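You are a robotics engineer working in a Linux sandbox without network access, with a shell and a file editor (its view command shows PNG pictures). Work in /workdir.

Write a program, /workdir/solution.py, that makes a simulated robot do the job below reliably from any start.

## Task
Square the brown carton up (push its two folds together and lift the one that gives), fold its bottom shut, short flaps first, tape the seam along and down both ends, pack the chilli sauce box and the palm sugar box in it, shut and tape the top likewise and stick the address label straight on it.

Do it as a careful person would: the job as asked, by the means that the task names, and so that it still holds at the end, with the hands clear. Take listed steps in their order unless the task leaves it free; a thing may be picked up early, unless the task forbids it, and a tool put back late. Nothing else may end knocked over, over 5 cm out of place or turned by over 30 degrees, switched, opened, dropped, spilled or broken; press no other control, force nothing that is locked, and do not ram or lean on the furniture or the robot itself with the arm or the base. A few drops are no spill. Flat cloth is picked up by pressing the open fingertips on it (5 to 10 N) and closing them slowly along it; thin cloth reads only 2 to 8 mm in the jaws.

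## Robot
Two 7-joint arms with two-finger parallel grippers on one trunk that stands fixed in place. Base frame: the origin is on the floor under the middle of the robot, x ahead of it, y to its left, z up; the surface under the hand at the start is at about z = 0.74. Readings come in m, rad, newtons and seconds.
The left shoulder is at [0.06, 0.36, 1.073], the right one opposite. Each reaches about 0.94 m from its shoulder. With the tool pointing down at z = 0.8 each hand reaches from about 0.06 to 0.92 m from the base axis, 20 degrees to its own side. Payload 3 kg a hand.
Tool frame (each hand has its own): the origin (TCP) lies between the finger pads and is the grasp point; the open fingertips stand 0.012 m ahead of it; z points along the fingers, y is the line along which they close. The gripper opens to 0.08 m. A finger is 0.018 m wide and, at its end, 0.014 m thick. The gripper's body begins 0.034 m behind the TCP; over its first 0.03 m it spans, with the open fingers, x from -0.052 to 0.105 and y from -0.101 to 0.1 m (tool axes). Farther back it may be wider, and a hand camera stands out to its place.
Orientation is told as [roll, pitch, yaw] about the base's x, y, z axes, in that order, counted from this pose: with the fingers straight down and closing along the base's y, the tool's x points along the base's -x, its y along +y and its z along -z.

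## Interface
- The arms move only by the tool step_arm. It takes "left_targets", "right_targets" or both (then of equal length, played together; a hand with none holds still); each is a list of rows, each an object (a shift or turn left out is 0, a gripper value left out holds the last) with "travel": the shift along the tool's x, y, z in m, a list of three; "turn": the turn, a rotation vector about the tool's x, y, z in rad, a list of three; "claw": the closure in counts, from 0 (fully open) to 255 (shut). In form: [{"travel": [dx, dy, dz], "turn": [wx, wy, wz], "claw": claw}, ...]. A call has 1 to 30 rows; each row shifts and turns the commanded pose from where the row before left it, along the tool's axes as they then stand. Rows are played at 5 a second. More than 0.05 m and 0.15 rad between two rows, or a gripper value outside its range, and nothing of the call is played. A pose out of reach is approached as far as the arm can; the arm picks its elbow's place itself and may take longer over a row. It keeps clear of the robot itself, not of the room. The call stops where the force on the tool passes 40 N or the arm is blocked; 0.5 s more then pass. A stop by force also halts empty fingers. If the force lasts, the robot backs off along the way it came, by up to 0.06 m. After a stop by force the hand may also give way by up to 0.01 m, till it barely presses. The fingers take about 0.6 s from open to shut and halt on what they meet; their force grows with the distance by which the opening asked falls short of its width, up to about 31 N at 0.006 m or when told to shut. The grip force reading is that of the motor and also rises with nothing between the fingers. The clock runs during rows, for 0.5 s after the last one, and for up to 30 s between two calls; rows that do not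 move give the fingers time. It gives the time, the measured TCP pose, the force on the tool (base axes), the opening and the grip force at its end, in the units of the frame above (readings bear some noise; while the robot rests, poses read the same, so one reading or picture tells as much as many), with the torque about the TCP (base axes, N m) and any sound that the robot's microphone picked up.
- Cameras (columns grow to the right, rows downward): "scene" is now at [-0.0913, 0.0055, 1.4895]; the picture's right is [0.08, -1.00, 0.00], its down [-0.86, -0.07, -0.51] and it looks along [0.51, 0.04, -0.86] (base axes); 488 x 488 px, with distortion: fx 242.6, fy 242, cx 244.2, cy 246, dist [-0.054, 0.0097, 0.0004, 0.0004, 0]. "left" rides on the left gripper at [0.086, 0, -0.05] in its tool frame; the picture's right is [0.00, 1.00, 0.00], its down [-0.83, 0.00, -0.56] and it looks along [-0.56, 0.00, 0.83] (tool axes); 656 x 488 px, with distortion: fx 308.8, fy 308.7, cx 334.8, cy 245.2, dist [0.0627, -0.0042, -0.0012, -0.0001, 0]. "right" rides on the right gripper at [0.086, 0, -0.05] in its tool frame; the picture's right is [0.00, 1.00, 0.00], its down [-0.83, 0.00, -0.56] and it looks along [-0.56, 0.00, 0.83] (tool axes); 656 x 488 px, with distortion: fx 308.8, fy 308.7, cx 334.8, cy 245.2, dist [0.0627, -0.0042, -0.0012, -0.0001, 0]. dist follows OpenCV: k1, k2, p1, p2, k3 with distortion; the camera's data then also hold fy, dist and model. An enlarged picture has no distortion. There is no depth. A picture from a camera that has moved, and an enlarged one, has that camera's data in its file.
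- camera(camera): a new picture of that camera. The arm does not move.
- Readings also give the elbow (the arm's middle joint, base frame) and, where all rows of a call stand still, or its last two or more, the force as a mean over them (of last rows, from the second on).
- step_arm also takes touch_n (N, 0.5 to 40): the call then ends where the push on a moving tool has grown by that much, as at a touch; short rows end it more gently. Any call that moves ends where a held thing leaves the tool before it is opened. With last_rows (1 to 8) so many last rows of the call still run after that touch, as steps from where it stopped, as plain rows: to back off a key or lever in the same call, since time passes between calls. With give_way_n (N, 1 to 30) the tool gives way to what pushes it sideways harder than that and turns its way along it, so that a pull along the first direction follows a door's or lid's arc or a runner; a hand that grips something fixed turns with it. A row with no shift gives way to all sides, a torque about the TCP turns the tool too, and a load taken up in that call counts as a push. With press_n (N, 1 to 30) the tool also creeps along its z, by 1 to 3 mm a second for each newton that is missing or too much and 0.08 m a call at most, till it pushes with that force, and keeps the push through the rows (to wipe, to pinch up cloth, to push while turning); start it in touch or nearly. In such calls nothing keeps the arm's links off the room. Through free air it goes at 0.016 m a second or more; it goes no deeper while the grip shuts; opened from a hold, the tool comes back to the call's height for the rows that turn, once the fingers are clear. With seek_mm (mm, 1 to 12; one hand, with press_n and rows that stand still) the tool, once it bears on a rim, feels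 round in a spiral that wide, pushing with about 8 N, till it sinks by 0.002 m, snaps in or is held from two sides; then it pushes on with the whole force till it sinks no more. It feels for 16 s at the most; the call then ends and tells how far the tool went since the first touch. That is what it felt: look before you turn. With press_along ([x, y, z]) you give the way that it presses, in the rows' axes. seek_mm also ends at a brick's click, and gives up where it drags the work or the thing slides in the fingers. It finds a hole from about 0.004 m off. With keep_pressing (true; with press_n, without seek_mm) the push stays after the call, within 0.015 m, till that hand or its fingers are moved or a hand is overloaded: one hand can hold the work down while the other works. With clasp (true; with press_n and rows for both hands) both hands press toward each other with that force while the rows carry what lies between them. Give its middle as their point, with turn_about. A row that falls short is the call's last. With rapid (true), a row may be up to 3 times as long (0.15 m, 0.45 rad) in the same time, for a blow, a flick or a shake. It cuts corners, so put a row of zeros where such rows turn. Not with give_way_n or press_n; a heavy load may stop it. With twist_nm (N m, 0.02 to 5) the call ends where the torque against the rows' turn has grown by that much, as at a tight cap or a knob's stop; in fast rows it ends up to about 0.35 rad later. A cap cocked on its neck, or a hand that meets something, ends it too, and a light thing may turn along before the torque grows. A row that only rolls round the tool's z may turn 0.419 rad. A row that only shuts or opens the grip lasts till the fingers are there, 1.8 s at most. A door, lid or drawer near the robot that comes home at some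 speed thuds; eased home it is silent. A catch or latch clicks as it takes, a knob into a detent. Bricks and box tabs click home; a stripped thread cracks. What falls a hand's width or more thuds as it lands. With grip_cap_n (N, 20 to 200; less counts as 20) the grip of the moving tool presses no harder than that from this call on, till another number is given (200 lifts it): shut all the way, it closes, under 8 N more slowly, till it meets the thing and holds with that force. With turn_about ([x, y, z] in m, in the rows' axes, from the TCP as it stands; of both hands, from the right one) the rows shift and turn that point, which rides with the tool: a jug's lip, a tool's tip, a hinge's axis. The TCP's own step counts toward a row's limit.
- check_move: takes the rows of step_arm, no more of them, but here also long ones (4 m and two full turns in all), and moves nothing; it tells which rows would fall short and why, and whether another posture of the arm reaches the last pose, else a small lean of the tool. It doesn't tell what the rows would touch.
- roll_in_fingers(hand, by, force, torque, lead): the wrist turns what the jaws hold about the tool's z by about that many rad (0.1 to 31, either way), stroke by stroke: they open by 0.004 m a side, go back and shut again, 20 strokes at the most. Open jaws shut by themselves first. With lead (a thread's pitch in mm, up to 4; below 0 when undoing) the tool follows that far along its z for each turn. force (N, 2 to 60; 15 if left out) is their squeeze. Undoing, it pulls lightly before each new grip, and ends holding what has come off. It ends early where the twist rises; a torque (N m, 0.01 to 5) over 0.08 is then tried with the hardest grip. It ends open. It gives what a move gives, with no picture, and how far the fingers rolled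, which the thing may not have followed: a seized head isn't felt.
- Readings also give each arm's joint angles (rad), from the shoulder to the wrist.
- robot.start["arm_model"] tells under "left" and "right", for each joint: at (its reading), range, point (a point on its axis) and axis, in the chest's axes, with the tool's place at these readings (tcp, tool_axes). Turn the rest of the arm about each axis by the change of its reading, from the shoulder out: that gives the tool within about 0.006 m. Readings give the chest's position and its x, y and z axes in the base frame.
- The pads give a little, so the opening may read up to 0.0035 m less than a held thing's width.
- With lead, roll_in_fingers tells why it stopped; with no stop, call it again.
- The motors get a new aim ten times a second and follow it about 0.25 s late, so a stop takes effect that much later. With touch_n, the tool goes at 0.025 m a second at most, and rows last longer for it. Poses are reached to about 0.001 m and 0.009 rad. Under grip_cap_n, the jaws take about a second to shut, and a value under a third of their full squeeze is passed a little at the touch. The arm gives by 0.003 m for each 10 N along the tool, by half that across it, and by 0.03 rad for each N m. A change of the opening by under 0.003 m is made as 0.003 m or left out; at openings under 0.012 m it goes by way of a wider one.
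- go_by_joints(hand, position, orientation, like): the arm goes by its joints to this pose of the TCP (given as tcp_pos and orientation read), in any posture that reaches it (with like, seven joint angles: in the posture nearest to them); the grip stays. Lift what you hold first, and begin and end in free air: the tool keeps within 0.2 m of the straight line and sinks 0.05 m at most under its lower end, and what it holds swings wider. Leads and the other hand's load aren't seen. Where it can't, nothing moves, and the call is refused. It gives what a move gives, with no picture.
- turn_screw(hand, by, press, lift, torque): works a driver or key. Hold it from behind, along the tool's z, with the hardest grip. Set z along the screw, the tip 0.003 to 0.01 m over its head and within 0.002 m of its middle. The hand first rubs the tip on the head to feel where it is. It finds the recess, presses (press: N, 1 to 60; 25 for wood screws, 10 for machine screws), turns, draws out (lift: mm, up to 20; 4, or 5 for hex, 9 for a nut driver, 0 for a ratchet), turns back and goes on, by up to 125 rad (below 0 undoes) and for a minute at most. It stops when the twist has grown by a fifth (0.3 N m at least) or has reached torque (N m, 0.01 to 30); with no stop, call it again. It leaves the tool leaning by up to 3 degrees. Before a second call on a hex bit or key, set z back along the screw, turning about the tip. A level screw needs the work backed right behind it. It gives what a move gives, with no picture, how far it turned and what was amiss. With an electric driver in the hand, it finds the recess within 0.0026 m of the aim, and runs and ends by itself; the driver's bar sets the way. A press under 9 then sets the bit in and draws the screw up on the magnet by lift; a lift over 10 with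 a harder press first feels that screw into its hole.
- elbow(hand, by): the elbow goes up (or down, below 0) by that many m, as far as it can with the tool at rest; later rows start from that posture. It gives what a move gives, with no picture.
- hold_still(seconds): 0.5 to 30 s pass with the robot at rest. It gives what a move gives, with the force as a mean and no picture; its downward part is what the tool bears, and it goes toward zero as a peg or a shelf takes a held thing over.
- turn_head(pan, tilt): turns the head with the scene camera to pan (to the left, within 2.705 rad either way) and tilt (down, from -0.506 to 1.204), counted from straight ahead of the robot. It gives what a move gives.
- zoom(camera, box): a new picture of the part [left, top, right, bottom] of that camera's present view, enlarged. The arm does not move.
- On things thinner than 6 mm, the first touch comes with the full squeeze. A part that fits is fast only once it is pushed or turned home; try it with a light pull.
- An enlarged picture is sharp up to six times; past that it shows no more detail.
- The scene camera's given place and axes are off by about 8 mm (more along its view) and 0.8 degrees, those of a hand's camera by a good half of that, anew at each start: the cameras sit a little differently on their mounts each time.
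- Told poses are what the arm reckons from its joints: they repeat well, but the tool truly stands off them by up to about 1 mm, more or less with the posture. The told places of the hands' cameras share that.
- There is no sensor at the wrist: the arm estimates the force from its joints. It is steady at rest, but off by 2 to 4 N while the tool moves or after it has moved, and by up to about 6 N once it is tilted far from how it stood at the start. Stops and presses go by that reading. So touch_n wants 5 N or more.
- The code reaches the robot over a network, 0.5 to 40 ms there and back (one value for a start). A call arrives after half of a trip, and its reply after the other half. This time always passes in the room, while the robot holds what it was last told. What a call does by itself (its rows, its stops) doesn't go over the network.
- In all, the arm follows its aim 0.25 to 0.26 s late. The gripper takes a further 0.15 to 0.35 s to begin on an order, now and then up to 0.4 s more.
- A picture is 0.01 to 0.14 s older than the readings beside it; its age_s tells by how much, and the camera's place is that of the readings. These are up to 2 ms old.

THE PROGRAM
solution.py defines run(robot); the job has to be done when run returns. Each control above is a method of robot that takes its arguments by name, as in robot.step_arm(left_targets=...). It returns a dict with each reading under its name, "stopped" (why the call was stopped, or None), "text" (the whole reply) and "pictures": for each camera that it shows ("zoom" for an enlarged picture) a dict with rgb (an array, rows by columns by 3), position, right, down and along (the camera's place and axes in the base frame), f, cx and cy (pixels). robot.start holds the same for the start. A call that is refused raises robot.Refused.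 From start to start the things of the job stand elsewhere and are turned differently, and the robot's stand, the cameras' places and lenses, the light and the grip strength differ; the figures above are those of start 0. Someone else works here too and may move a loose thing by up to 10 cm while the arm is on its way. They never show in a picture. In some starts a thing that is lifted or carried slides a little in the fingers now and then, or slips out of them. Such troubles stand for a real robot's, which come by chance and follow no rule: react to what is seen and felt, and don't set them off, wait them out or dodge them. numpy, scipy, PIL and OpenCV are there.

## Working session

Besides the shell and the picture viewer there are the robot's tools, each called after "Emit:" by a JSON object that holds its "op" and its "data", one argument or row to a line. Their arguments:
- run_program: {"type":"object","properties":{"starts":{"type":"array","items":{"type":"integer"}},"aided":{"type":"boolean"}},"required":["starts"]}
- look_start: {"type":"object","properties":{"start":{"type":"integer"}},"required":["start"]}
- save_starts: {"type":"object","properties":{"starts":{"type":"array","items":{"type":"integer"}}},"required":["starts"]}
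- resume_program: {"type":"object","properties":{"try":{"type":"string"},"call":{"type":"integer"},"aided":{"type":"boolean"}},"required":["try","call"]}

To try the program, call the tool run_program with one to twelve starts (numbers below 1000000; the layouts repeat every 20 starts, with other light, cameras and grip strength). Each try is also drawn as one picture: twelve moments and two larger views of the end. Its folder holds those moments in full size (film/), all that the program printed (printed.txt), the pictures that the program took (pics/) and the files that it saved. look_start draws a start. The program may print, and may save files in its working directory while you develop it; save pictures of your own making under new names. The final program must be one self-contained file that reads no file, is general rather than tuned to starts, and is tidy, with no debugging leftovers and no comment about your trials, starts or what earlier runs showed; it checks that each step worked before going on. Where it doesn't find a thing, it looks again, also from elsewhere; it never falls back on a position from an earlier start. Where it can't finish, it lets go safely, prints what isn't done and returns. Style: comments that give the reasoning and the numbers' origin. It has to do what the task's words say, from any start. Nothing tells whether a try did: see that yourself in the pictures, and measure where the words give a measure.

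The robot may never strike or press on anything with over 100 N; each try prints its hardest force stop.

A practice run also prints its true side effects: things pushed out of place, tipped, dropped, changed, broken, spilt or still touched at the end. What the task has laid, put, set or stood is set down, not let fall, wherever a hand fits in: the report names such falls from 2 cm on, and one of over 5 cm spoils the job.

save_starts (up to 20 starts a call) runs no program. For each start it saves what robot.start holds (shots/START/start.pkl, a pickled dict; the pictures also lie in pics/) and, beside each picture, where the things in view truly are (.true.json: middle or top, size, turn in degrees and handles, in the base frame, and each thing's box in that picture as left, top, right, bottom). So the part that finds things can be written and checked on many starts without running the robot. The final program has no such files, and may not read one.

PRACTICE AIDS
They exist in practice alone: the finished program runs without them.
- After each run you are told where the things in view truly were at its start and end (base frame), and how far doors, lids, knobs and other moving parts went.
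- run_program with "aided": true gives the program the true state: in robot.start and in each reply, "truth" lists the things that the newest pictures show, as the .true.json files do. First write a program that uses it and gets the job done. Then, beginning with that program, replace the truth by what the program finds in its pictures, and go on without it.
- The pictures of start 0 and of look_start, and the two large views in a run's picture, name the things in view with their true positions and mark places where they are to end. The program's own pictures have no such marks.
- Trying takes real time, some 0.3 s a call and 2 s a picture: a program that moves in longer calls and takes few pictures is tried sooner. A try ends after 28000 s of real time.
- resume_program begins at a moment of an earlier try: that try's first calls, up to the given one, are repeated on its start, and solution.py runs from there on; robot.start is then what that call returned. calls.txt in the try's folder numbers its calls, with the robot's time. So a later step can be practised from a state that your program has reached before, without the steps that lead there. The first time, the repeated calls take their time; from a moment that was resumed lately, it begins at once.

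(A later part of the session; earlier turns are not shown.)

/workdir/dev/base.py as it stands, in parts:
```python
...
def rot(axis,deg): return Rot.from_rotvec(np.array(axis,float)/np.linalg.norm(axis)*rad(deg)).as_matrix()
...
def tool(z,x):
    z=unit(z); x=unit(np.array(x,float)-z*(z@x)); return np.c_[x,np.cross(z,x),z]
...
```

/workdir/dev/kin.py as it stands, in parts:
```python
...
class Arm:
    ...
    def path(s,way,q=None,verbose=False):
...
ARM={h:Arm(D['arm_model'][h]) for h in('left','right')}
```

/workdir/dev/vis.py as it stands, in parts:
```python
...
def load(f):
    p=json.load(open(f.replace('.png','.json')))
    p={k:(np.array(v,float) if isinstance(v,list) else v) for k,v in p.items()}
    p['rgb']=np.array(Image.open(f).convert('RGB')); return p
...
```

```bash
cd /workdir; ls; ls dev runs; cat dev/base.py; cat dev/sq.py; cat /tmp/m.py
```

```text
dev
pics
runs
shots
solution.py
start0
dev:
base.py
kin.py
mont.py
sq.py
sq17.py
vis.py

runs:
002_start4
003_start4
004_start4
005_start4
006_start3
007_start17
008_start17
009_start17
010_start17
011_start17
012_start17
013_start17
014_start17
015_start1
import numpy as np, cv2
from scipy.spatial.transform import Rotation as Rot
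R0=np.diag([-1.,1.,-1.])
X,Y,Z=np.eye(3)
rad=np.radians
def rpy2R(o): return Rot.from_euler('xyz',o).as_matrix()@R0
def R2rpy(R): return Rot.from_matrix(R@R0.T).as_euler('xyz')
def rot(axis,deg): return Rot.from_rotvec(np.array(axis,float)/np.linalg.norm(axis)*rad(deg)).as_matrix()
def unit(v): return np.array(v,float)/np.linalg.norm(v)
def tool(z,x):
    z=unit(z); x=unit(np.array(x,float)-z*(z@x)); return np.c_[x,np.cross(z,x),z]
def down(yaw): return rot(Z,yaw)@R0
class B:
    def __init__(s,robot):
        s.r=robot; s.last=robot.start; s.cmd={}
        for h in('left','right'): s.sync(h)
    def meas(s,h): return (np.array(s.last[h+'_tcp_pos']),rpy2R(s.last[h+'_orientation']))
    def sync(s,h): s.cmd[h]=s.meas(h)
    def force(s,h): return np.array(s.last[h+'_contact_force'])
    def move(s,left=None,right=None,v=0.04,w=0.14,**k):
        """left/right: list of (p,R[,claw]) of equal length"""
        ways={h:(x if isinstance(x,list) else [x]) for h,x in(('left',left),('right',right)) if x is not None}
        rows={h:[] for h in ways}; poses={h:[] for h in ways}; cur={h:s.cmd[h] for h in ways}
        for i in range(len(next(iter(ways.values())))):
            n=1;seg={}
            for h in ways:
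                p,R=ways[h][i][:2]; p=cur[h][0] if p is None else np.array(p,float); R=cur[h][1] if R is None else R
                d=p-cur[h][0]; rv=Rot.from_matrix(cur[h][1].T@R).as_rotvec(); seg[h]=(d,rv,p,R)
                n=max(n,int(np.ceil(max(np.linalg.norm(d)/v,np.linalg.norm(rv)/w)-1e-6)))
            for h,(d,rv,p,R) in seg.items():
                for j in range(n):
                    Ri=cur[h][1]@Rot.from_rotvec(rv*j/n).as_matrix()
                    row={'travel':(Ri.T@d/n).tolist(),'turn':(rv/n).tolist()}
                    if len(ways[h][i])>2 and j==0: row['claw']=int(ways[h][i][2])
                    rows[h].append(row); poses[h].append((cur[h][0]+d*(j+1)/n,Ri@Rot.from_rotvec(rv/n).as_matrix()))
                cur[h]=(p,R)
        N=len(next(iter(rows.values())))
        for i in range(0,N,30):
            s.last=s.r.step_arm(**{h+'_targets':rows[h][i:i+30] for h in ways},**k)
            for h in ways:
                s.cmd[h]=poses[h][min(i+30,N)-1]
                e=s.meas(h)[0]-s.cmd[h][0]; a=Rot.from_matrix(s.meas(h)[1].T@s.cmd[h][1]).magnitude()
                f=np.linalg.norm(s.force(h))
                if 'press_n' in k or 'give_way_n' in k: s.sync(h)
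                elif np.linalg.norm(e)>0.004+0.0006*f or a>0.04+0.004*f:
                    print('OFF',h,np.round(e,4),round(a,3),s.last['text'].split('head pan')[1].split('\n',1)[1:])
                    s.sync(h)
            if s.last['stopped']:
                print('STOP',s.last['stopped'])
                for h in ways: s.sync(h)
                return False
        return True
    def go(s,h,p=None,R=None,claw=None,**k):
        return s.move(**{h:(p,R) if claw is None else (p,R,claw)},**k)
    def by(s,h,d,**k): return s.go(h,s.cmd[h][0]+d,**k)
    def grip(s,h,claw,**k):
        s.last=s.r.step_arm(**{h+'_targets':[{'claw':int(claw)}]},**k); return s.last[h+'_width']
    def show(s,tag='',hands=('left','right')):
        print(tag,'t%.0f'%s.last['t'],*[f"{h[0]}: {np.round(s.last[h+'_tcp_pos'],3)} F{s.last[h+'_contact_force']} w{s.last[h+'_width']}" for h in hands])
    def snap(s,P=None,half=70,cam='scene',name=None):
        if P is None: r=s.r.camera(camera=cam); pic=r['pictures'][cam]
        else:
            if cam=='scene' and getattr(s,'sc',None) is not None: base=s.sc
            else:
                base=s.r.camera(camera=cam)['pictures'][cam]
                if cam=='scene': s.sc=base
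            u,v=project(base,P)[0]; H,W=base['rgb'].shape[:2]
            u=np.clip(u,half,W-half); v=np.clip(v,half,H-half)
            r=s.r.zoom(camera=cam,box=[int(u-half),int(v-half),int(u+half),int(v+half)]); pic=r['pictures']['zoom']
        s.truth={t['name']:t for t in r.get('truth',[])}
        return pic
    def angles(s):
        return ' '.join('%s=%.0f'%(''.join(w[:2] for w in n.split()[2:]),t['now']) for n,t in sorted(s.truth.items()) if 'now' in t and 'carton' in n)
CAM_P=np.array([0.086,0,-0.05]); CAM_A=np.array([-0.56,0,0.83])/np.hypot(.56,.83); CAM_D=np.array([-0.83,0,-0.56])/np.hypot(.56,.83)
def look_pose(target,direction,dist,right):
    a=np.array(direction,float);a/=np.linalg.norm(a)
    r=np.array(right,float); r-=a*(r@a); r/=np.linalg.norm(r)
    d=np.cross(a,r)
    R=np.c_[r,d,a]@np.c_[[0,1,0],CAM_D,CAM_A].T
    return np.array(target)-a*dist-R@CAM_P,R
def project(pic,P):
    d=np.atleast_2d(P)-pic['position']
    x,y,z=d@pic['right'],d@pic['down'],d@pic['along']
    x=x/z;y=y/z
    k=pic['dist'] if 'dist' in pic else [0]*5
    r2=x*x+y*y; f=1+k[0]*r2+k[1]*r2*r2+k[4]*r2**3
    xd=x*f+2*k[2]*x*y+k[3]*(r2+2*x*x); yd=y*f+k[2]*(r2+2*y*y)+2*k[3]*x*y
    return np.c_[pic['f']*xd+pic['cx'],pic.get('fy',pic['f'])*yd+pic['cy']]
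C=np.array([0.568,-0.043,0.74]); yaw0=8   # start 1
W=np.array([0.57,-0.10,0.74])
H0=C-0.1185*rot(Z,yaw0)[:,1]; H1=W+0.0835*Y
def poses(psi,phi,over,gl,gr,k,dz=0):
    y=rot(Z,yaw0*(1-k))[:,1]
    H=H0+k*(H1-H0)+(0.002+dz)*Z
    L=H+0.237*(np.cos(rad(phi))*y+np.sin(rad(phi))*Z); R=H+0.167*(-np.cos(rad(psi))*y+np.sin(rad(psi))*Z)
    d=unit(L-R); out=[]
    for P,s,g in((L,1,gl),(R,-1,gr)):
        zt=-(np.cos(rad(g))*Z+np.sin(rad(g))*s*y); Rt=tool(zt,s*y)
        out.append((P+Rt@[0.011,0,0]-0.0065*zt-s*d*over/2,Rt))
    return out
def peek(b,tag=''):
    b.snap(W+0.1*Z,85); print(tag,b.angles())
def run(robot):
    b=B(robot)
    robot.turn_head(pan=-0.2,tilt=0.8)
    l,r=poses(2,0,-0.016,-10,-3,0)
    up=lambda q,h:(np.r_[q[0][:2],h],q[1],60)
    b.move(up(l,0.95),up(r,0.95))
    b.move(up(l,0.775),up(r,0.775))
    b.move(up(l,0.754),up(r,0.753),v=0.005)
    l,r=poses(2,0,0.014,-10,-3,0)
    b.move(up(l,0.754),up(r,0.753),v=0.003); b.show()
    for a in [(1,5,.014,-10,-3,0),(1,15,.012,-5,0,0),(1,30,.008,0,0,0.0),(10,40,.004,0,5,0.25),(20,50,.002,5,15,0.55),(30,60,.002,10,25,0.8),(40,70,.002,10,30,1),(47,78,.002,10,38,1),(30,85,.002,5,45,1),(15,92,.0,0,48,1)]:
        l,r=poses(*a)
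        if not b.move(l,r,v=0.01): break
        b.show(a[:2])
        if a[0]>35 or a[1]>80: peek(b)
    b.go('right',r[0]-0.06*Y+0.03*Z,v=0.005)
    peek(b)
    b.by('right',0.15*Z-0.05*Y)
    for phi in (100,95,90,85,80,75):
        l,r=poses(0,phi,0,0,0,1)
        b.move(l,v=0.005); peek(b,phi)
```

```bash
cd /workdir; cat dev/kin.py dev/vis.py dev/mont.py; ls shots/1 shots/1/pics; cat shots/1/pics/*scene*.true.json | head -c 6000
```

```text
import numpy as np, pickle, sys
sys.path.insert(0,'/workdir/dev')
from base import *
class Arm:
    def __init__(s,m,chest=np.array([0,0,1.073])):
        s.q0=np.array(m['at']); s.lim=np.array(m['range']); s.pt=np.array(m['point'])+chest
        s.ax=np.array([unit(a) for a in m['axis']]); s.tcp=np.array(m['tcp'])+chest; s.R=np.array(m['tool_axes']).T
        u,_,v=np.linalg.svd(s.R); s.R=u@v
    def fk(s,q):
        R=np.eye(3);t=np.zeros(3);P=[];A=[]
        Rs=Rot.from_rotvec(s.ax*(q-s.q0)[:,None]).as_matrix()
        for i in range(7):
            P.append(R@s.pt[i]+t);A.append(R@s.ax[i])
            t=t+R@(s.pt[i]-Rs[i]@s.pt[i]);R=R@Rs[i]
        return R@s.tcp+t,R@s.R,np.array(P),np.array(A)
    def ik(s,p,R,q,it=30,null=0.1):
        q=q.copy(); mid=s.lim.mean(1); half=(s.lim[:,1]-s.lim[:,0])/2
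        for k in range(it):
            p0,Ra,P,A=s.fk(q)
            e=np.r_[p-p0,0.3*Rot.from_matrix(R@Ra.T).as_rotvec()]
            J=np.r_[np.cross(A,p0-P).T,0.3*A.T]
            Ji=J.T@np.linalg.inv(J@J.T+1e-4*np.eye(6))
            u=(q-mid)/half
            g=-null*u**5/half*(k<it-6)*3
            dq=Ji@e+(np.eye(7)-Ji@J)@g
            q=np.clip(q+dq*min(1,0.3/max(1e-9,np.abs(dq).max())),s.lim[:,0],s.lim[:,1])
            if k>8 and np.linalg.norm(e)<1e-4 and np.abs(dq).max()<2e-3: break
        p0,Ra,P,A=s.fk(q)
        return q,np.linalg.norm(p-p0)+0.3*Rot.from_matrix(R@Ra.T).magnitude()
    def margin(s,q): return np.minimum(q-s.lim[:,0],s.lim[:,1]-q)
    def path(s,way,q=None,verbose=False):
        q=s.q0.copy() if q is None else q; p0,Ra,_,_=s.fk(q); worst=0; mm=np.ones(7)*9; out=[]
        for p,R in [w[:2] for w in way]:
            rv=Rot.from_matrix(Ra.T@R).as_rotvec(); n=int(max(np.linalg.norm(p-p0)/0.06,np.linalg.norm(rv)/0.25))+1; w=0
            for j in range(1,n+1):
                q,e=s.ik(p0+(p-p0)*j/n,Ra@Rot.from_rotvec(rv*j/n).as_matrix(),q); w=max(w,e); mm=np.minimum(mm,s.margin(q))
            p0,Ra=p,R; out.append((w,q.copy())); worst=max(worst,w)
            if verbose: print('  p',np.round(p,3),'err %.3f'%w,'q',np.round(q,2),'elbow',np.round(s.fk(q)[2][3],2))
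        return worst,mm,out
D=pickle.load(open('/workdir/shots/4/start.pkl','rb'))
ARM={h:Arm(D['arm_model'][h]) for h in('left','right')}
import numpy as np, cv2, json, sys
from PIL import Image
sys.path.insert(0,'/workdir/dev')
from base import project
def load(f):
    p=json.load(open(f.replace('.png','.json')))
    p={k:(np.array(v,float) if isinstance(v,list) else v) for k,v in p.items()}
    p['rgb']=np.array(Image.open(f).convert('RGB')); return p
def rect(pic,O,U,V,ur,vr,res=0.0005,grid=0.01):
    """image: columns = u, rows = -v"""
    us=np.arange(ur[0],ur[1],res); vs=np.arange(vr[1],vr[0],-res)
    uu,vv=np.meshgrid(us,vs)
    P=np.array(O)+uu.reshape(-1,1)*np.array(U)+vv.reshape(-1,1)*np.array(V)
    px=project(pic,P).astype(np.float32).reshape(*uu.shape,2)
    im=cv2.remap(pic['rgb'],px[...,0],px[...,1],cv2.INTER_CUBIC)
    if grid:
        ov=im.copy()
        for g in np.arange(np.ceil(ur[0]/grid)*grid,ur[1],grid):
            c=int(round((g-ur[0])/res)); cv2.line(ov,(c,0),(c,im.shape[0]),(0,255,255),1)
        for g in np.arange(np.ceil(vr[0]/grid)*grid,vr[1],grid):
            c=int(round((vr[1]-g)/res)); cv2.line(ov,(0,c),(im.shape[1],c),(0,255,255),1)
        im=cv2.addWeighted(im,.75,ov,.25,0)
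        for g in np.arange(np.ceil(ur[0]/grid)*grid,ur[1],grid):
            c=int(round((g-ur[0])/res)); cv2.putText(im,'%d'%round(g*1000),(c-10,12),0,.35,(255,255,0))
        for g in np.arange(np.ceil(vr[0]/grid)*grid,vr[1],grid):
            c=int(round((vr[1]-g)/res)); cv2.putText(im,'%d'%round(g*1000),(0,c+4),0,.35,(255,255,0))
    return im
def ray(pic,uv):
    K=np.array([[pic['f'],0,pic['cx']],[0,pic.get('fy',pic['f']),pic['cy']],[0,0,1]])
    x,y=cv2.undistortPoints(np.array([[uv]],float),K,np.array(pic['dist'] if 'dist' in pic else [0.]*5))[0,0]
    d=pic['right']*x+pic['down']*y+pic['along']; return d/np.linalg.norm(d)
def onz(pic,uv,z):
    d=ray(pic,uv); return pic['position']+d*(z-pic['position'][2])/d[2]
def tri(*obs):
    A=np.zeros((3,3));b=np.zeros(3)
    for pic,uv in obs:
        d=ray(pic,uv);M=np.eye(3)-np.outer(d,d);A+=M;b+=M@pic['position']
    return np.linalg.solve(A,b)
def save(ims,out='/tmp/m.png',axis=0):
    if axis==0:
        w=max(i.shape[1] for i in ims); ims=[np.pad(i,((0,4),(0,w-i.shape[1]),(0,0))) for i in ims]
    else:
        h=max(i.shape[0] for i in ims); ims=[np.pad(i,((0,h-i.shape[0]),(0,4),(0,0))) for i in ims]
    Image.fromarray(np.concatenate(ims,axis)).save(out)
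import sys
from PIL import Image, ImageDraw
def mont(files,out='/tmp/m.png',cols=3,w=520):
    ims=[Image.open(f).convert('RGB') for f in files]
    ims=[i.resize((w,int(i.height*w/i.width)),Image.LANCZOS) for i in ims]
    h=max(i.height for i in ims); rows=(len(ims)+cols-1)//cols
    W=Image.new('RGB',(w*min(cols,len(ims)),h*rows))
    for k,i in enumerate(ims):
        ImageDraw.Draw(i).text((3,3),files[k].split('/')[-1],fill=(255,0,255))
        W.paste(i,((k%cols)*w,(k//cols)*h))
    W.save(out)
if __name__=='__main__':
    mont(sys.argv[3:],cols=int(sys.argv[1]),w=int(sys.argv[2]))
shots/1:
pics
start.pkl

shots/1/pics:
000_left.json
000_left.png
000_left.true.json
000_right.json
000_right.png
000_right.true.json
000_scene.json
000_scene.png
000_scene.true.json
{"time_s": 0.0, "things": [{"name": "brown carton", "centre": [0.568, -0.043, 0.742], "size": [0.24, 0.101, 0.004], "yaw": -82.0, "tilt": 0, "foot_top_z": [0.74, 0.743]}, {"name": "chilli sauce box", "centre": [0.486, 0.154, 0.775], "size": [0.165, 0.055, 0.07], "yaw": 1.0, "tilt": 0, "foot_top_z": [0.74, 0.81], "box": [248, 264, 268, 304]}, {"name": "brown carton inside", "top": [0.524, -0.049, 0.828], "size": [0.228, 0.158], "yaw": -82.0}, {"name": "palm sugar box", "centre": [0.529, 0.325, 0.765], "size": [0.14, 0.052, 0.05], "yaw": 56.0, "tilt": 0, "foot_top_z": [0.74, 0.79], "box": [214, 257, 240, 285]}, {"name": "address label", "centre": [0.673, 0.227, 0.815], "size": [0.076, 0.114, 0.0], "yaw": -98.0, "tilt": 0, "foot_top_z": [0.814, 0.816], "box": [242, 239, 264, 257]}, {"name": "brown carton back bottom flap", "centre": [0.499, -0.224, 0.752], "handles": [[0.47, -0.267, 0.752]], "moves": "turns", "axis": [0.14, -0.99, 0.0], "pivot": [0.542, -0.218, 0.752], "now": 0.0, "shut_open": [90.0, 0.0], "box":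 [315, 292, 375, 319]}, {"name": "brown carton back wall", "centre": [0.592, -0.211, 0.752], "moves": "turns", "axis": [-0.99, -0.14, 0.0], "pivot": [0.609, -0.33, 0.75], "now": 178.0, "shut_open": [90.0, 0.0], "box": [312, 275, 370, 302]}, {"name": "brown carton back top flap", "centre": [0.685, -0.198, 0.752], "handles": [[0.72, -0.193, 0.752]], "moves": "turns", "axis": [-0.14, 0.99, 0.0], "pivot": [0.642, -0.204, 0.752], "now": 0.0, "shut_open": [90.0, 0.0], "box": [312, 263, 363, 283]}, {"name": "brown carton front bottom flap", "centre": [0.476, -0.056, 0.742], "handles": [[0.436, -0.022, 0.742]], "moves": "turns", "axis": [-0.14, 0.99, 0.0], "pivot": [0.518, -0.05, 0.742], "now": 0.0, "shut_open": [90.0, 0.0], "box": [276, 295, 332, 314]}, {"name": "brown carton left bottom flap", "centre": [0.474, -0.02, 0.749], "handles": [[0.444, -0.052, 0.75]], "moves": "turns", "axis": [0.14, -0.99, 0.03], "pivot": [0.517, -0.014, 0.749], "now": 0.0, "shut_open": [90.0, 0.0], "box": [276, 289, 316, 310]}, {"name": "brown carton left wall", "centre": [0.564, -0.008, 0.749], "moves": "turns", "axis": [-0.99, -0.14, 0.0], "pivot": [0.575, -0.092, 0.75], "now": 2.0, "shut_open": [90.0, 0.0], "box": [276, 273, 314, 292]}, {"name": "brown carton front top flap", "centre": [0.661, -0.029, 0.742], "handles": [[0.696, -0.025, 0.742]], "moves": "turns", "axis": [0.14, -0.99, 0.0], "pivot": [0.619, -0.035, 0.742], "now": 0.0, "shut_open": [90.0, 0.0]}, {"name": "brown carton left top flap", "centre": [0.653, 0.005, 0.749], "handles": [[0.687, 0.01, 0.749]], "moves": "turns", "axis": [-0.14, 0.99, -0.03], "pivot": [0.61, -0.001, 0.749], "now": 0.0, "shut_open": [90.0, 0.0], "box": [278, 261, 312, 277]}, {"name": "label feeder", "centre": [0.699, 0.223, 0.777], "size": [0.12, 0.118, 0.075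], "yaw": -98.0, "tilt": 0, "foot_top_z": [0.74, 0.815], "box": [242, 235, 271, 264]}, {"name": "leaflet", "centre": [0.899, -0.094, 0.873], "size": [0.42, 0.193, 0.265], "yaw": -103.0, "tilt": 0, "foot_top_z": [0.74, 1.005], "box": [277, 189, 362, 267]}, {"name": "red tape gun", "centre": [0.695, -0.485, 0.769], "size": [0.307, 0.125, 0.058], "yaw": 22.0, "tilt": 0, "foot_top_z": [0.74, 0.798], "handles": [[0.615, -0.537, 0.769]], "box": [379, 254, 432, 313]}]}
```

```bash
cd /workdir; ls runs/015_start1 runs/015_start1/film; cat runs/015_start1/calls.txt; cat runs/015_start1/printed.txt | cut -c1-220
```

```text
runs/015_start1:
calls.txt
film
film.png
pics
printed.txt
solution.py

runs/015_start1/film:
00_0s.png
01_6s.png
02_6s.png
03_12s.png
04_18s.png
05_18s.png
06_20s.png
07_20s.png
08_28s.png
09_34s.png
10_34s.png
11_39s.png
1 1.4 s turn_head
2 4.7 s step_arm
3 6.3 s step_arm
4 7.8 s step_arm
5 9.3 s step_arm
6 10.3 s step_arm
7 11.6 s step_arm
8 13.3 s step_arm
9 14.8 s step_arm
10 16.5 s step_arm
11 18.2 s step_arm
12 19.9 s step_arm
13 19.9 s camera
14 20.0 s zoom
15 21.3 s step_arm
16 21.3 s zoom
17 23.0 s step_arm
18 23.0 s zoom
19 24.5 s step_arm
20 24.5 s zoom
21 27.9 s step_arm
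22 27.9 s zoom
23 29.2 s step_arm
24 31.1 s step_arm
25 31.1 s zoom
26 32.6 s step_arm
27 32.6 s zoom
28 34.1 s step_arm
29 34.1 s zoom
30 35.7 s step_arm
31 35.7 s zoom
32 37.2 s step_arm
33 37.2 s zoom
34 38.7 s step_arm
35 38.7 s zoom
 t9 l: [0.55  0.084 0.754] F[-4.3, 16.1, 5.7] w0.0608 r: [ 0.609 -0.338  0.753] F[2.4, -17.3, -0.5] w0.0611
(1, 5) t10 l: [0.551 0.084 0.768] F[-2.3, 17.0, -0.1] w0.0611 r: [ 0.609 -0.338  0.753] F[3.4, -18.3, 1.6] w0.0611
(1, 15) t12 l: [0.552 0.077 0.809] F[-1.4, 14.9, 2.1] w0.0611 r: [ 0.609 -0.339  0.753] F[1.9, -16.2, 0.2] w0.0611
(1, 30) t13 l: [0.555 0.056 0.867] F[-2.2, 16.0, 6.8] w0.0611 r: [ 0.61  -0.341  0.753] F[1.7, -14.1, -1.3] w0.0611
(10, 40) t15 l: [0.562 0.069 0.903] F[-1.1, 10.0, 6.3] w0.0611 r: [ 0.6   -0.304  0.778] F[-0.3, -13.6, 1.0] w0.0611
(20, 50) t16 l: [0.567 0.083 0.931] F[-0.2, 5.7, 4.1] w0.0611 r: [ 0.588 -0.256  0.805] F[0.7, -12.1, 3.0] w0.0611
(30, 60) t18 l: [0.569 0.084 0.952] F[0.1, 2.5, 2.1] w0.0611 r: [ 0.578 -0.206  0.829] F[-0.3, -7.9, 1.9] w0.0611
(40, 70) t20 l: [0.57  0.076 0.97 ] F[0.2, 1.7, 1.6] w0.0611 r: [ 0.571 -0.161  0.853] F[0.3, -7.9, 3.6] w0.0611
 babofl=0 batofl=0 bawa=68 frbofl=0 frtofl=0 lebofl=0 letofl=0 lewa=112 ribofl=0 ritofl=0 riwa=112
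(47, 78) t21 l: [0.57  0.044 0.982] F[1.0, 3.2, 8.2] w0.0611 r: [ 0.57  -0.144  0.865] F[0.0, -3.5, -2.3] w0.0611
 babofl=0 batofl=0 bawa=53 frbofl=0 frtofl=0 lebofl=0 letofl=0 lewa=127 ribofl=0 ritofl=0 riwa=127
(30, 85) t23 l: [0.57  0.015 0.99 ] F[-1.0, 3.6, 14.1] w0.0611 r: [ 0.57  -0.174  0.824] F[0.6, -2.7, -0.9] w0.0611
 babofl=0 batofl=0 bawa=64 frbofl=0 frtofl=0 lebofl=0 letofl=0 lewa=116 ribofl=0 ritofl=0 riwa=116
(15, 92) t24 l: [ 0.57  -0.014  0.994] F[-0.7, 2.1, 17.1] w0.0611 r: [ 0.572 -0.195  0.784] F[0.6, -11.2, 3.5] w0.0611
 babofl=0 batofl=0 bawa=72 frbofl=0 frtofl=0 lebofl=0 letofl=0 lewa=108 ribofl=0 ritofl=0 riwa=108
 babofl=0 batofl=0 bawa=93 frbofl=0 frtofl=0 lebofl=0 letofl=0 lewa=87 ribofl=0 ritofl=0 riwa=87
100 babofl=0 batofl=0 bawa=85 frbofl=0 frtofl=0 lebofl=0 letofl=0 lewa=95 ribofl=0 ritofl=0 riwa=95
95 babofl=0 batofl=0 bawa=90 frbofl=0 frtofl=0 lebofl=0 letofl=0 lewa=90 ribofl=0 ritofl=0 riwa=90
90 babofl=0 batofl=0 bawa=95 frbofl=0 frtofl=0 lebofl=0 letofl=0 lewa=85 ribofl=0 ritofl=0 riwa=85
85 babofl=0 batofl=0 bawa=100 frbofl=0 frtofl=-0 lebofl=0 letofl=0 lewa=80 ribofl=0 ritofl=0 riwa=80
80 babofl=0 batofl=0 bawa=105 frbofl=0 frtofl=-0 lebofl=0 letofl=0 lewa=75 ribofl=0 ritofl=0 riwa=75
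75 babofl=0 batofl=0 bawa=110 frbofl=0 frtofl=-0 lebofl=0 letofl=0 lewa=70 ribofl=0 riwa=70
```

View /workdir/start0/pics/000_scene.png

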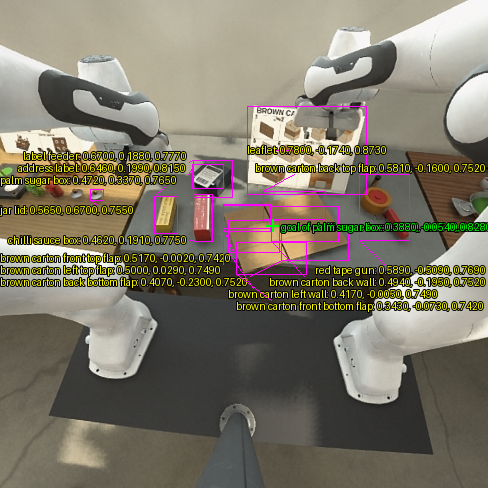

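View /workdir/runs/015_start1/film.png

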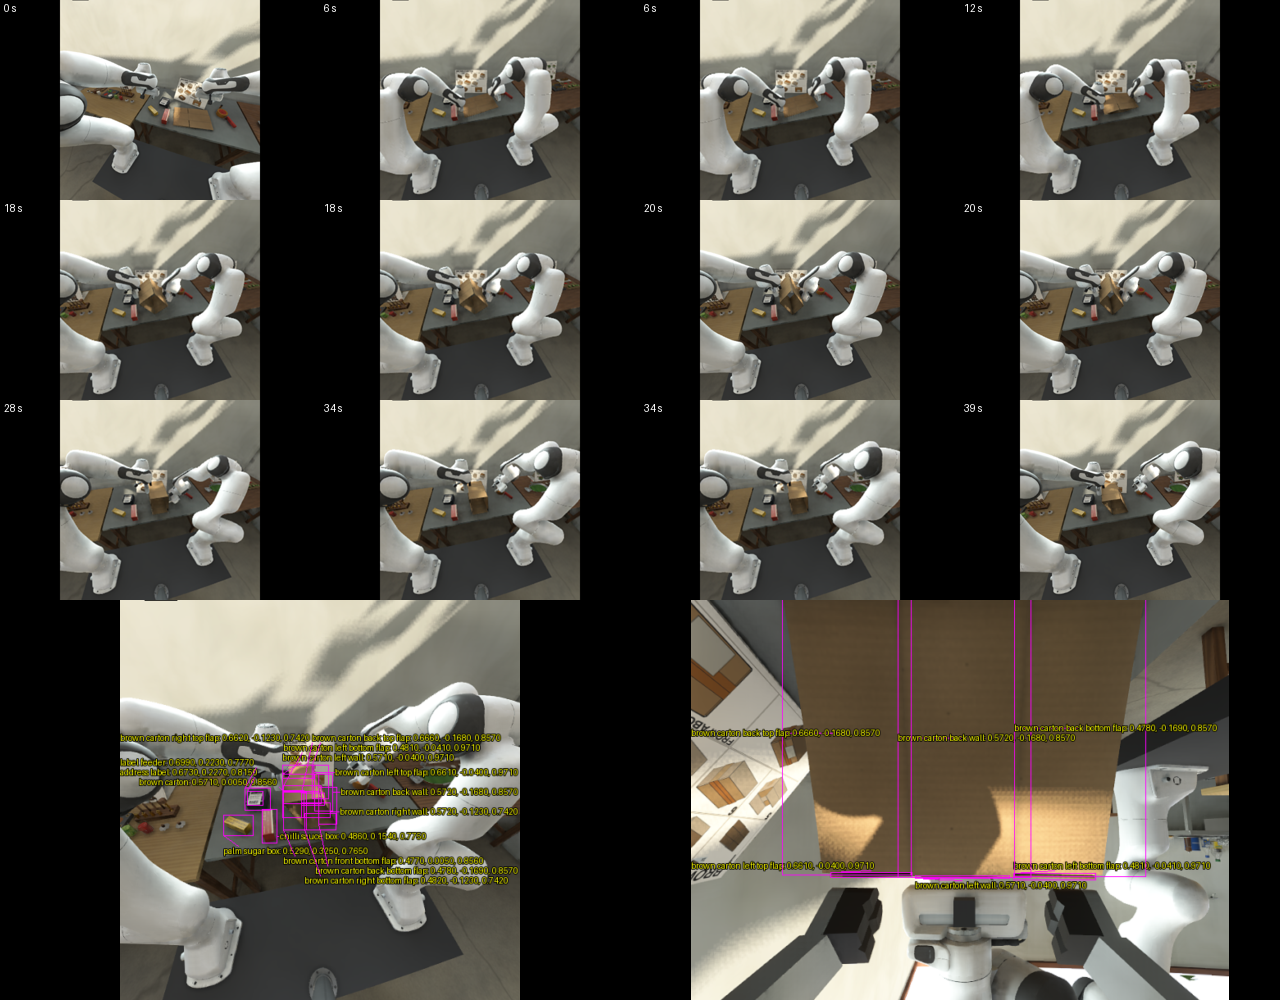

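```bash
cd /workdir; cat > /tmp/k.py <<'E'
import sys; sys.path.insert(0,'/workdir/dev')
from kin import *
for xc,yc in ((0.57,-0.1),(0.45,-0.1),(0.45,-0.2),(0.68,-0.1),(0.68,-0.25)):
  for h,s in (('left',1),('right',-1)):
    p=np.array([xc,yc+s*0.097,0.90])
    way=[(p+s*0.15*Y-0.14*Z,tool(-Z,s*Y)),(p+0.07*Z,tool(-Z,s*Y)),(p,tool(-s*Y,Z)),(p,tool(-s*Y,-X)),(p+0.05*Z,tool(-s*Y,Z)),(p-0.02*Z,tool(-s*Y,Z)),(p-0.09*Z,tool(-s*Y-0.4*Z,Z))]
    w,mm,out=ARM[h].path(way,verbose=(xc==0.57))
    print(xc,yc,h,round(w,4),np.round(mm,2))
E
python /tmp/k.py
```

```text
  p [0.57  0.147 0.76 ] err 0.000 q [ 0.25  0.59  0.13  2.17 -0.18  0.4  -1.05] elbow [0.29 0.29 1.29]
  p [ 0.57  -0.003  0.97 ] err 0.000 q [ 0.39  0.35  0.24  1.88 -0.1   0.92 -0.89] elbow [0.22 0.27 1.34]
  p [ 0.57  -0.003  0.9  ] err 0.000 q [-0.02  0.65  0.37  2.05  1.72  1.25  0.42] elbow [0.31 0.34 1.28]
  p [ 0.57  -0.003  0.9  ] err 0.000 q [-0.06  0.66  0.41  2.05  1.71  1.23 -1.16] elbow [0.32 0.34 1.28]
  p [ 0.57  -0.003  0.95 ] err 0.000 q [-0.19  0.57  0.56  2.09  1.68  1.18  0.48] elbow [0.29 0.36 1.3 ]
  p [ 0.57  -0.003  0.88 ] err 0.000 q [-0.17  0.75  0.53  2.02  1.64  1.16  0.38] elbow [0.33 0.36 1.25]
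  p [ 0.57  -0.003  0.81 ] err 0.000 q [-0.02  0.75  0.46  1.99  1.57  0.81  0.47] elbow [0.33 0.33 1.25]
0.57 -0.1 left 0.0 [2.47 0.95 2.3  0.7  1.14 0.97 1.59]
  p [ 0.57  -0.347  0.76 ] err 0.000 q [-0.07  0.51  0.07  2.32 -0.12  0.31 -1.46] elbow [ 0.29 -0.37  1.31]
  p [ 0.57  -0.197  0.97 ] err 0.000 q [ 0.1   0.09  0.21  2.23 -0.03  0.82 -1.24] elbow [ 0.17 -0.33  1.38]
  p [ 0.57  -0.197  0.9  ] err 0.402 q [-1.69  1.73  1.21  2.34 -0.92  0.72 -3.65] elbow [ 0.1  -0.67  0.99]
  p [ 0.57  -0.197  0.9  ] err 1.236 q [-2.86  1.73  0.28  2.69 -1.35  1.12 -3.65] elbow [-0.22 -0.46  0.95]
  p [ 0.57  -0.197  0.95 ] err 1.154 q [-1.62  1.73  1.31  2.36 -0.89  0.71 -3.65] elbow [ 0.12 -0.67  1.  ]
  p [ 0.57  -0.197  0.88 ] err 0.429 q [-1.72  1.73  1.17  2.33 -0.93  0.72 -3.65] elbow [ 0.09 -0.68  0.99]
  p [ 0.57  -0.197  0.81 ] err 0.361 q [-1.51  1.73  1.19  2.22 -1.13  0.74 -3.65] elbow [ 0.15 -0.66  0.99]
0.57 -0.1 right 1.2364 [0.   0.   1.55 0.34 1.51 0.   0.  ]
0.45 -0.1 left 0.0 [2.4  1.15 2.32 0.48 0.97 0.77 1.75]
0.45 -0.1 right 0.2247 [1.45 0.11 1.71 0.   0.   0.   0.  ]
0.45 -0.2 left 0.0 [2.32 0.9  1.91 0.6  0.88 0.88 1.86]
0.45 -0.2 right 0.2744 [1.13 0.19 1.81 0.   0.   0.   0.  ]
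0.68 -0.1 left 0.0258 [2.5  0.37 2.03 0.54 1.4  1.19 1.35]
0.68 -0.1 right 0.7024 [1.42 0.   1.3  0.74 1.39 0.   0.  ]
0.68 -0.25 left 2.3421 [0. 0. 0. 0. 0. 0. 0.]
0.68 -0.25 right 1.2863 [0.   0.   1.24 0.53 1.71 0.26 0.  ]
```

```bash
cd /workdir; python - <<'E'
import sys; sys.path.insert(0,'/workdir/dev')
from kin import *
np.set_printoptions(precision=3,suppress=True,linewidth=150)
for h in ARM:
    a=ARM[h]; print(h); print(a.lim.T); print(a.q0); print(a.pt); print(a.ax); print(a.tcp); print(a.R)
E
python - <<'E'
import json,glob
for i in range(20):
    T={}
    for c in ('scene','left','right'):
        for t in json.load(open(f'/workdir/shots/{i}/pics/000_{c}.true.json'))['things']: T[t['name']]=t
    print(i,*['%s %s %s'%(n[:6],T[n]['centre'][:2],T[n].get('yaw')) if n in T else '-' for n in ('brown carton','chilli sauce box','palm sugar box','label feeder','red tape gun','leaflet')],sep=' | ')
E
```

```text
left
[[-2.862 -1.728 -2.862  0.105 -2.862 -0.576 -3.648]
 [ 2.862  1.728  2.862  3.037  2.862  3.124  2.077]]
[ 0.294 -0.226  0.117  2.255  0.029  1.11   0.393]
[[ 0.06   0.36   1.073]
 [ 0.06   0.36   1.073]
 [-0.008  0.381  1.381]
 [ 0.066  0.348  1.399]
 [ 0.416  0.199  1.302]
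 [ 0.416  0.199  1.302]
 [ 0.498  0.166  1.196]]
[[ 0.     0.    -1.   ]
 [ 0.289  0.957  0.   ]
 [ 0.214 -0.065 -0.975]
 [ 0.397  0.918  0.026]
 [-0.827  0.345  0.444]
 [ 0.385  0.923  0.   ]
 [-0.001 -0.     1.   ]]
[0.498 0.166 1.096]
[[-1.     0.003  0.001]
 [ 0.003  1.     0.   ]
 [-0.001  0.    -1.   ]]
right
[[-2.862 -1.728 -2.862  0.105 -2.862 -0.576 -3.648]
 [ 2.862  1.728  2.862  3.037  2.862  3.124  2.077]]
[ 0.108 -0.149  0.101  2.264  0.018  1.027  0.199]
[[ 0.06  -0.36   1.073]
 [ 0.06  -0.36   1.073]
 [ 0.013 -0.365  1.385]
 [ 0.093 -0.348  1.398]
 [ 0.457 -0.273  1.269]
 [ 0.457 -0.273  1.269]
 [ 0.543 -0.256  1.162]]
[[ 0.     0.     1.   ]
 [-0.108  0.994  0.   ]
 [-0.148 -0.016  0.989]
 [-0.207  0.978 -0.015]
 [ 0.838  0.169 -0.518]
 [-0.198  0.98   0.   ]
 [-0.001  0.    -1.   ]]
[ 0.543 -0.256  1.062]
[[-1.     0.001 -0.001]
 [ 0.001  1.     0.   ]
 [ 0.001  0.    -1.   ]]
0 | brown  [0.43, -0.037] -68.0 | chilli [0.462, 0.191] 8.0 | palm s [0.472, 0.337] -175.0 | label  [0.67, 0.188] -116.0 | red ta [0.589, -0.509] 16.0 | leafle [0.78, -0.174] -93.0
1 | brown  [0.568, -0.043] -82.0 | chilli [0.486, 0.154] 1.0 | palm s [0.529, 0.325] 56.0 | label  [0.699, 0.223] -98.0 | red ta [0.695, -0.485] 22.0 | leafle [0.899, -0.094] -103.0
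2 | brown  [0.577, -0.103] -88.0 | chilli [0.614, 0.185] -94.0 | palm s [0.521, 0.249] -85.0 | label  [0.815, 0.122] -110.0 | - | -
3 | brown  [0.605, -0.145] -90.0 | chilli [0.534, 0.062] 26.0 | palm s [0.547, 0.264] -136.0 | label  [0.751, 0.105] -90.0 | - | -
4 | brown  [0.605, -0.145] -90.0 | chilli [0.504, 0.037] -7.0 | palm s [0.49, 0.192] -154.0 | label  [0.751, 0.105] -90.0 | red ta [0.624, -0.571] 10.0 | -
5 | brown  [0.582, -0.121] -85.0 | chilli [0.558, 0.119] 170.0 | palm s [0.578, 0.225] 10.0 | label  [0.751, 0.155] -90.0 | red ta [0.624, -0.521] 10.0 | -
6 | brown  [0.711, -0.214] -113.0 | chilli [0.718, -0.005] -163.0 | palm s [0.581, 0.215] 112.0 | label  [0.778, 0.162] -122.0 | - | -
7 | brown  [0.541, -0.046] -89.0 | chilli [0.477, 0.157] -4.0 | palm s [0.494, 0.284] 49.0 | label  [0.691, 0.255] -125.0 | red ta [0.648, -0.433] 4.0 | leafle [0.917, -0.047] -90.0
8 | brown  [0.575, -0.077] -80.0 | chilli [0.495, 0.137] 1.0 | palm s [0.519, 0.315] 105.0 | label  [0.684, 0.231] -90.0 | red ta [0.622, -0.462] 30.0 | leafle [0.92, -0.209] -85.0
9 | brown  [0.555, -0.145] -90.0 | chilli [0.461, 0.068] -9.0 | palm s [0.463, 0.253] -133.0 | label  [0.701, 0.105] -90.0 | red ta [0.574, -0.571] 10.0 | leafle [0.914, -0.23] -90.0
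10 | brown  [0.605, -0.245] -90.0 | chilli [0.55, -0.04] 2.0 | palm s [0.616, 0.131] -1.0 | label  [0.751, 0.005] -90.0 | - | -
11 | brown  [0.553, -0.16] -76.0 | chilli [0.554, 0.027] -5.0 | palm s [0.564, 0.216] -96.0 | label  [0.788, 0.022] -74.0 | - | leafle [0.958, -0.31] -75.0
12 | brown  [0.454, -0.207] -97.0 | chilli [0.461, -0.003] 173.0 | palm s [0.499, 0.156] -67.0 | label  [0.665, 0.061] -115.0 | red ta [0.569, -0.564] 7.0 | leafle [0.862, -0.32] -85.0
13 | brown  [0.564, -0.193] -99.0 | chilli [0.487, -0.001] 8.0 | palm s [0.556, 0.196] 94.0 | label  [0.677, 0.137] -77.0 | - | -
14 | brown  [0.586, -0.182] -105.0 | chilli [0.514, 0.034] 23.0 | palm s [0.476, 0.191] -138.0 | label  [0.73, 0.036] -104.0 | - | -
15 | brown  [0.562, -0.206] -79.0 | chilli [0.552, 0.006] 30.0 | palm s [0.58, 0.244] -138.0 | label  [0.817, 0.052] -90.0 | red ta [0.636, -0.573] 13.0 | -
16 | brown  [0.508, -0.203] -77.0 | chilli [0.466, 0.046] 4.0 | palm s [0.532, 0.141] -6.0 | label  [0.706, 0.062] -123.0 | red ta [0.653, -0.632] 28.0 | -
17 | brown  [0.567, -0.235] -76.0 | chilli [0.446, 0.065] 100.0 | palm s [0.64, 0.181] 26.0 | label  [0.665, 0.015] -73.0 | red ta [0.574, -0.645] -8.0 | -
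18 | brown  [0.559, -0.166] -118.0 | chilli [0.46, 0.091] -13.0 | palm s [0.57, 0.27] -123.0 | label  [0.651, 0.059] -83.0 | red ta [0.621, -0.54] 2.0 | leafle [0.867, -0.207] -80.0
19 | brown  [0.515, -0.264] -78.0 | chilli [0.398, -0.048] -36.0 | palm s [0.468, 0.145] -18.0 | label  [0.582, 0.018] -86.0 | red ta [0.522, -0.624] 13.0 | leafle [0.83, -0.256] -77.0
```

```bash
cd /workdir; cat > /tmp/k.py <<'E'
import sys; sys.path.insert(0,'/workdir/dev')
from kin import *
xc,yc=0.57,-0.1
for h,s in (('right',-1),):
    p=np.array([xc,yc+s*0.097,0.90])
    way=[(p+s*0.15*Y-0.14*Z,tool(-Z,s*Y))]+[(p+0.07*Z,rot(X,a)@tool(-Z,s*Y)) for a in range(0,91,10)]
    w,mm,out=ARM[h].path(way,verbose=(xc==0.57))
    print(xc,yc,h,round(w,4),np.round(mm,2))
E
python /tmp/k.py
```

```text
  p [ 0.57  -0.347  0.76 ] err 0.000 q [-0.07  0.51  0.07  2.32 -0.12  0.31 -1.46] elbow [ 0.29 -0.37  1.31]
  p [ 0.57  -0.197  0.97 ] err 0.000 q [ 0.1   0.09  0.21  2.23 -0.03  0.82 -1.24] elbow [ 0.17 -0.33  1.38]
  p [ 0.57  -0.197  0.97 ] err 0.000 q [ 0.05  0.08  0.22  2.27  0.22  0.76 -1.45] elbow [ 0.16 -0.34  1.38]
  p [ 0.57  -0.197  0.97 ] err 0.000 q [ 0.01  0.07  0.23  2.29  0.48  0.76 -1.68] elbow [ 0.16 -0.34  1.38]
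  p [ 0.57  -0.197  0.97 ] err 0.000 q [-0.03  0.08  0.23  2.29  0.72  0.8  -1.89] elbow [ 0.17 -0.34  1.38]
  p [ 0.57  -0.197  0.97 ] err 0.000 q [-0.07  0.1   0.22  2.28  0.92  0.89 -2.08] elbow [ 0.17 -0.35  1.38]
  p [ 0.57  -0.197  0.97 ] err 0.000 q [-0.12  0.14  0.21  2.27  1.09  1.   -2.23] elbow [ 0.18 -0.36  1.37]
  p [ 0.57  -0.197  0.97 ] err 0.000 q [-0.17  0.19  0.21  2.26  1.21  1.13 -2.35] elbow [ 0.2  -0.37  1.37]
  p [ 0.57  -0.197  0.97 ] err 0.000 q [-0.21  0.25  0.2   2.25  1.31  1.27 -2.45] elbow [ 0.22 -0.38  1.36]
  p [ 0.57  -0.197  0.97 ] err 0.000 q [-0.26  0.32  0.21  2.23  1.38  1.41 -2.53] elbow [ 0.23 -0.39  1.35]
  p [ 0.57  -0.197  0.97 ] err 0.000 q [-0.3   0.41  0.22  2.2   1.44  1.55 -2.6 ] elbow [ 0.26 -0.4   1.33]
0.57 -0.1 right 0.0 [2.56 1.21 2.63 0.64 1.42 0.89 1.05]
```

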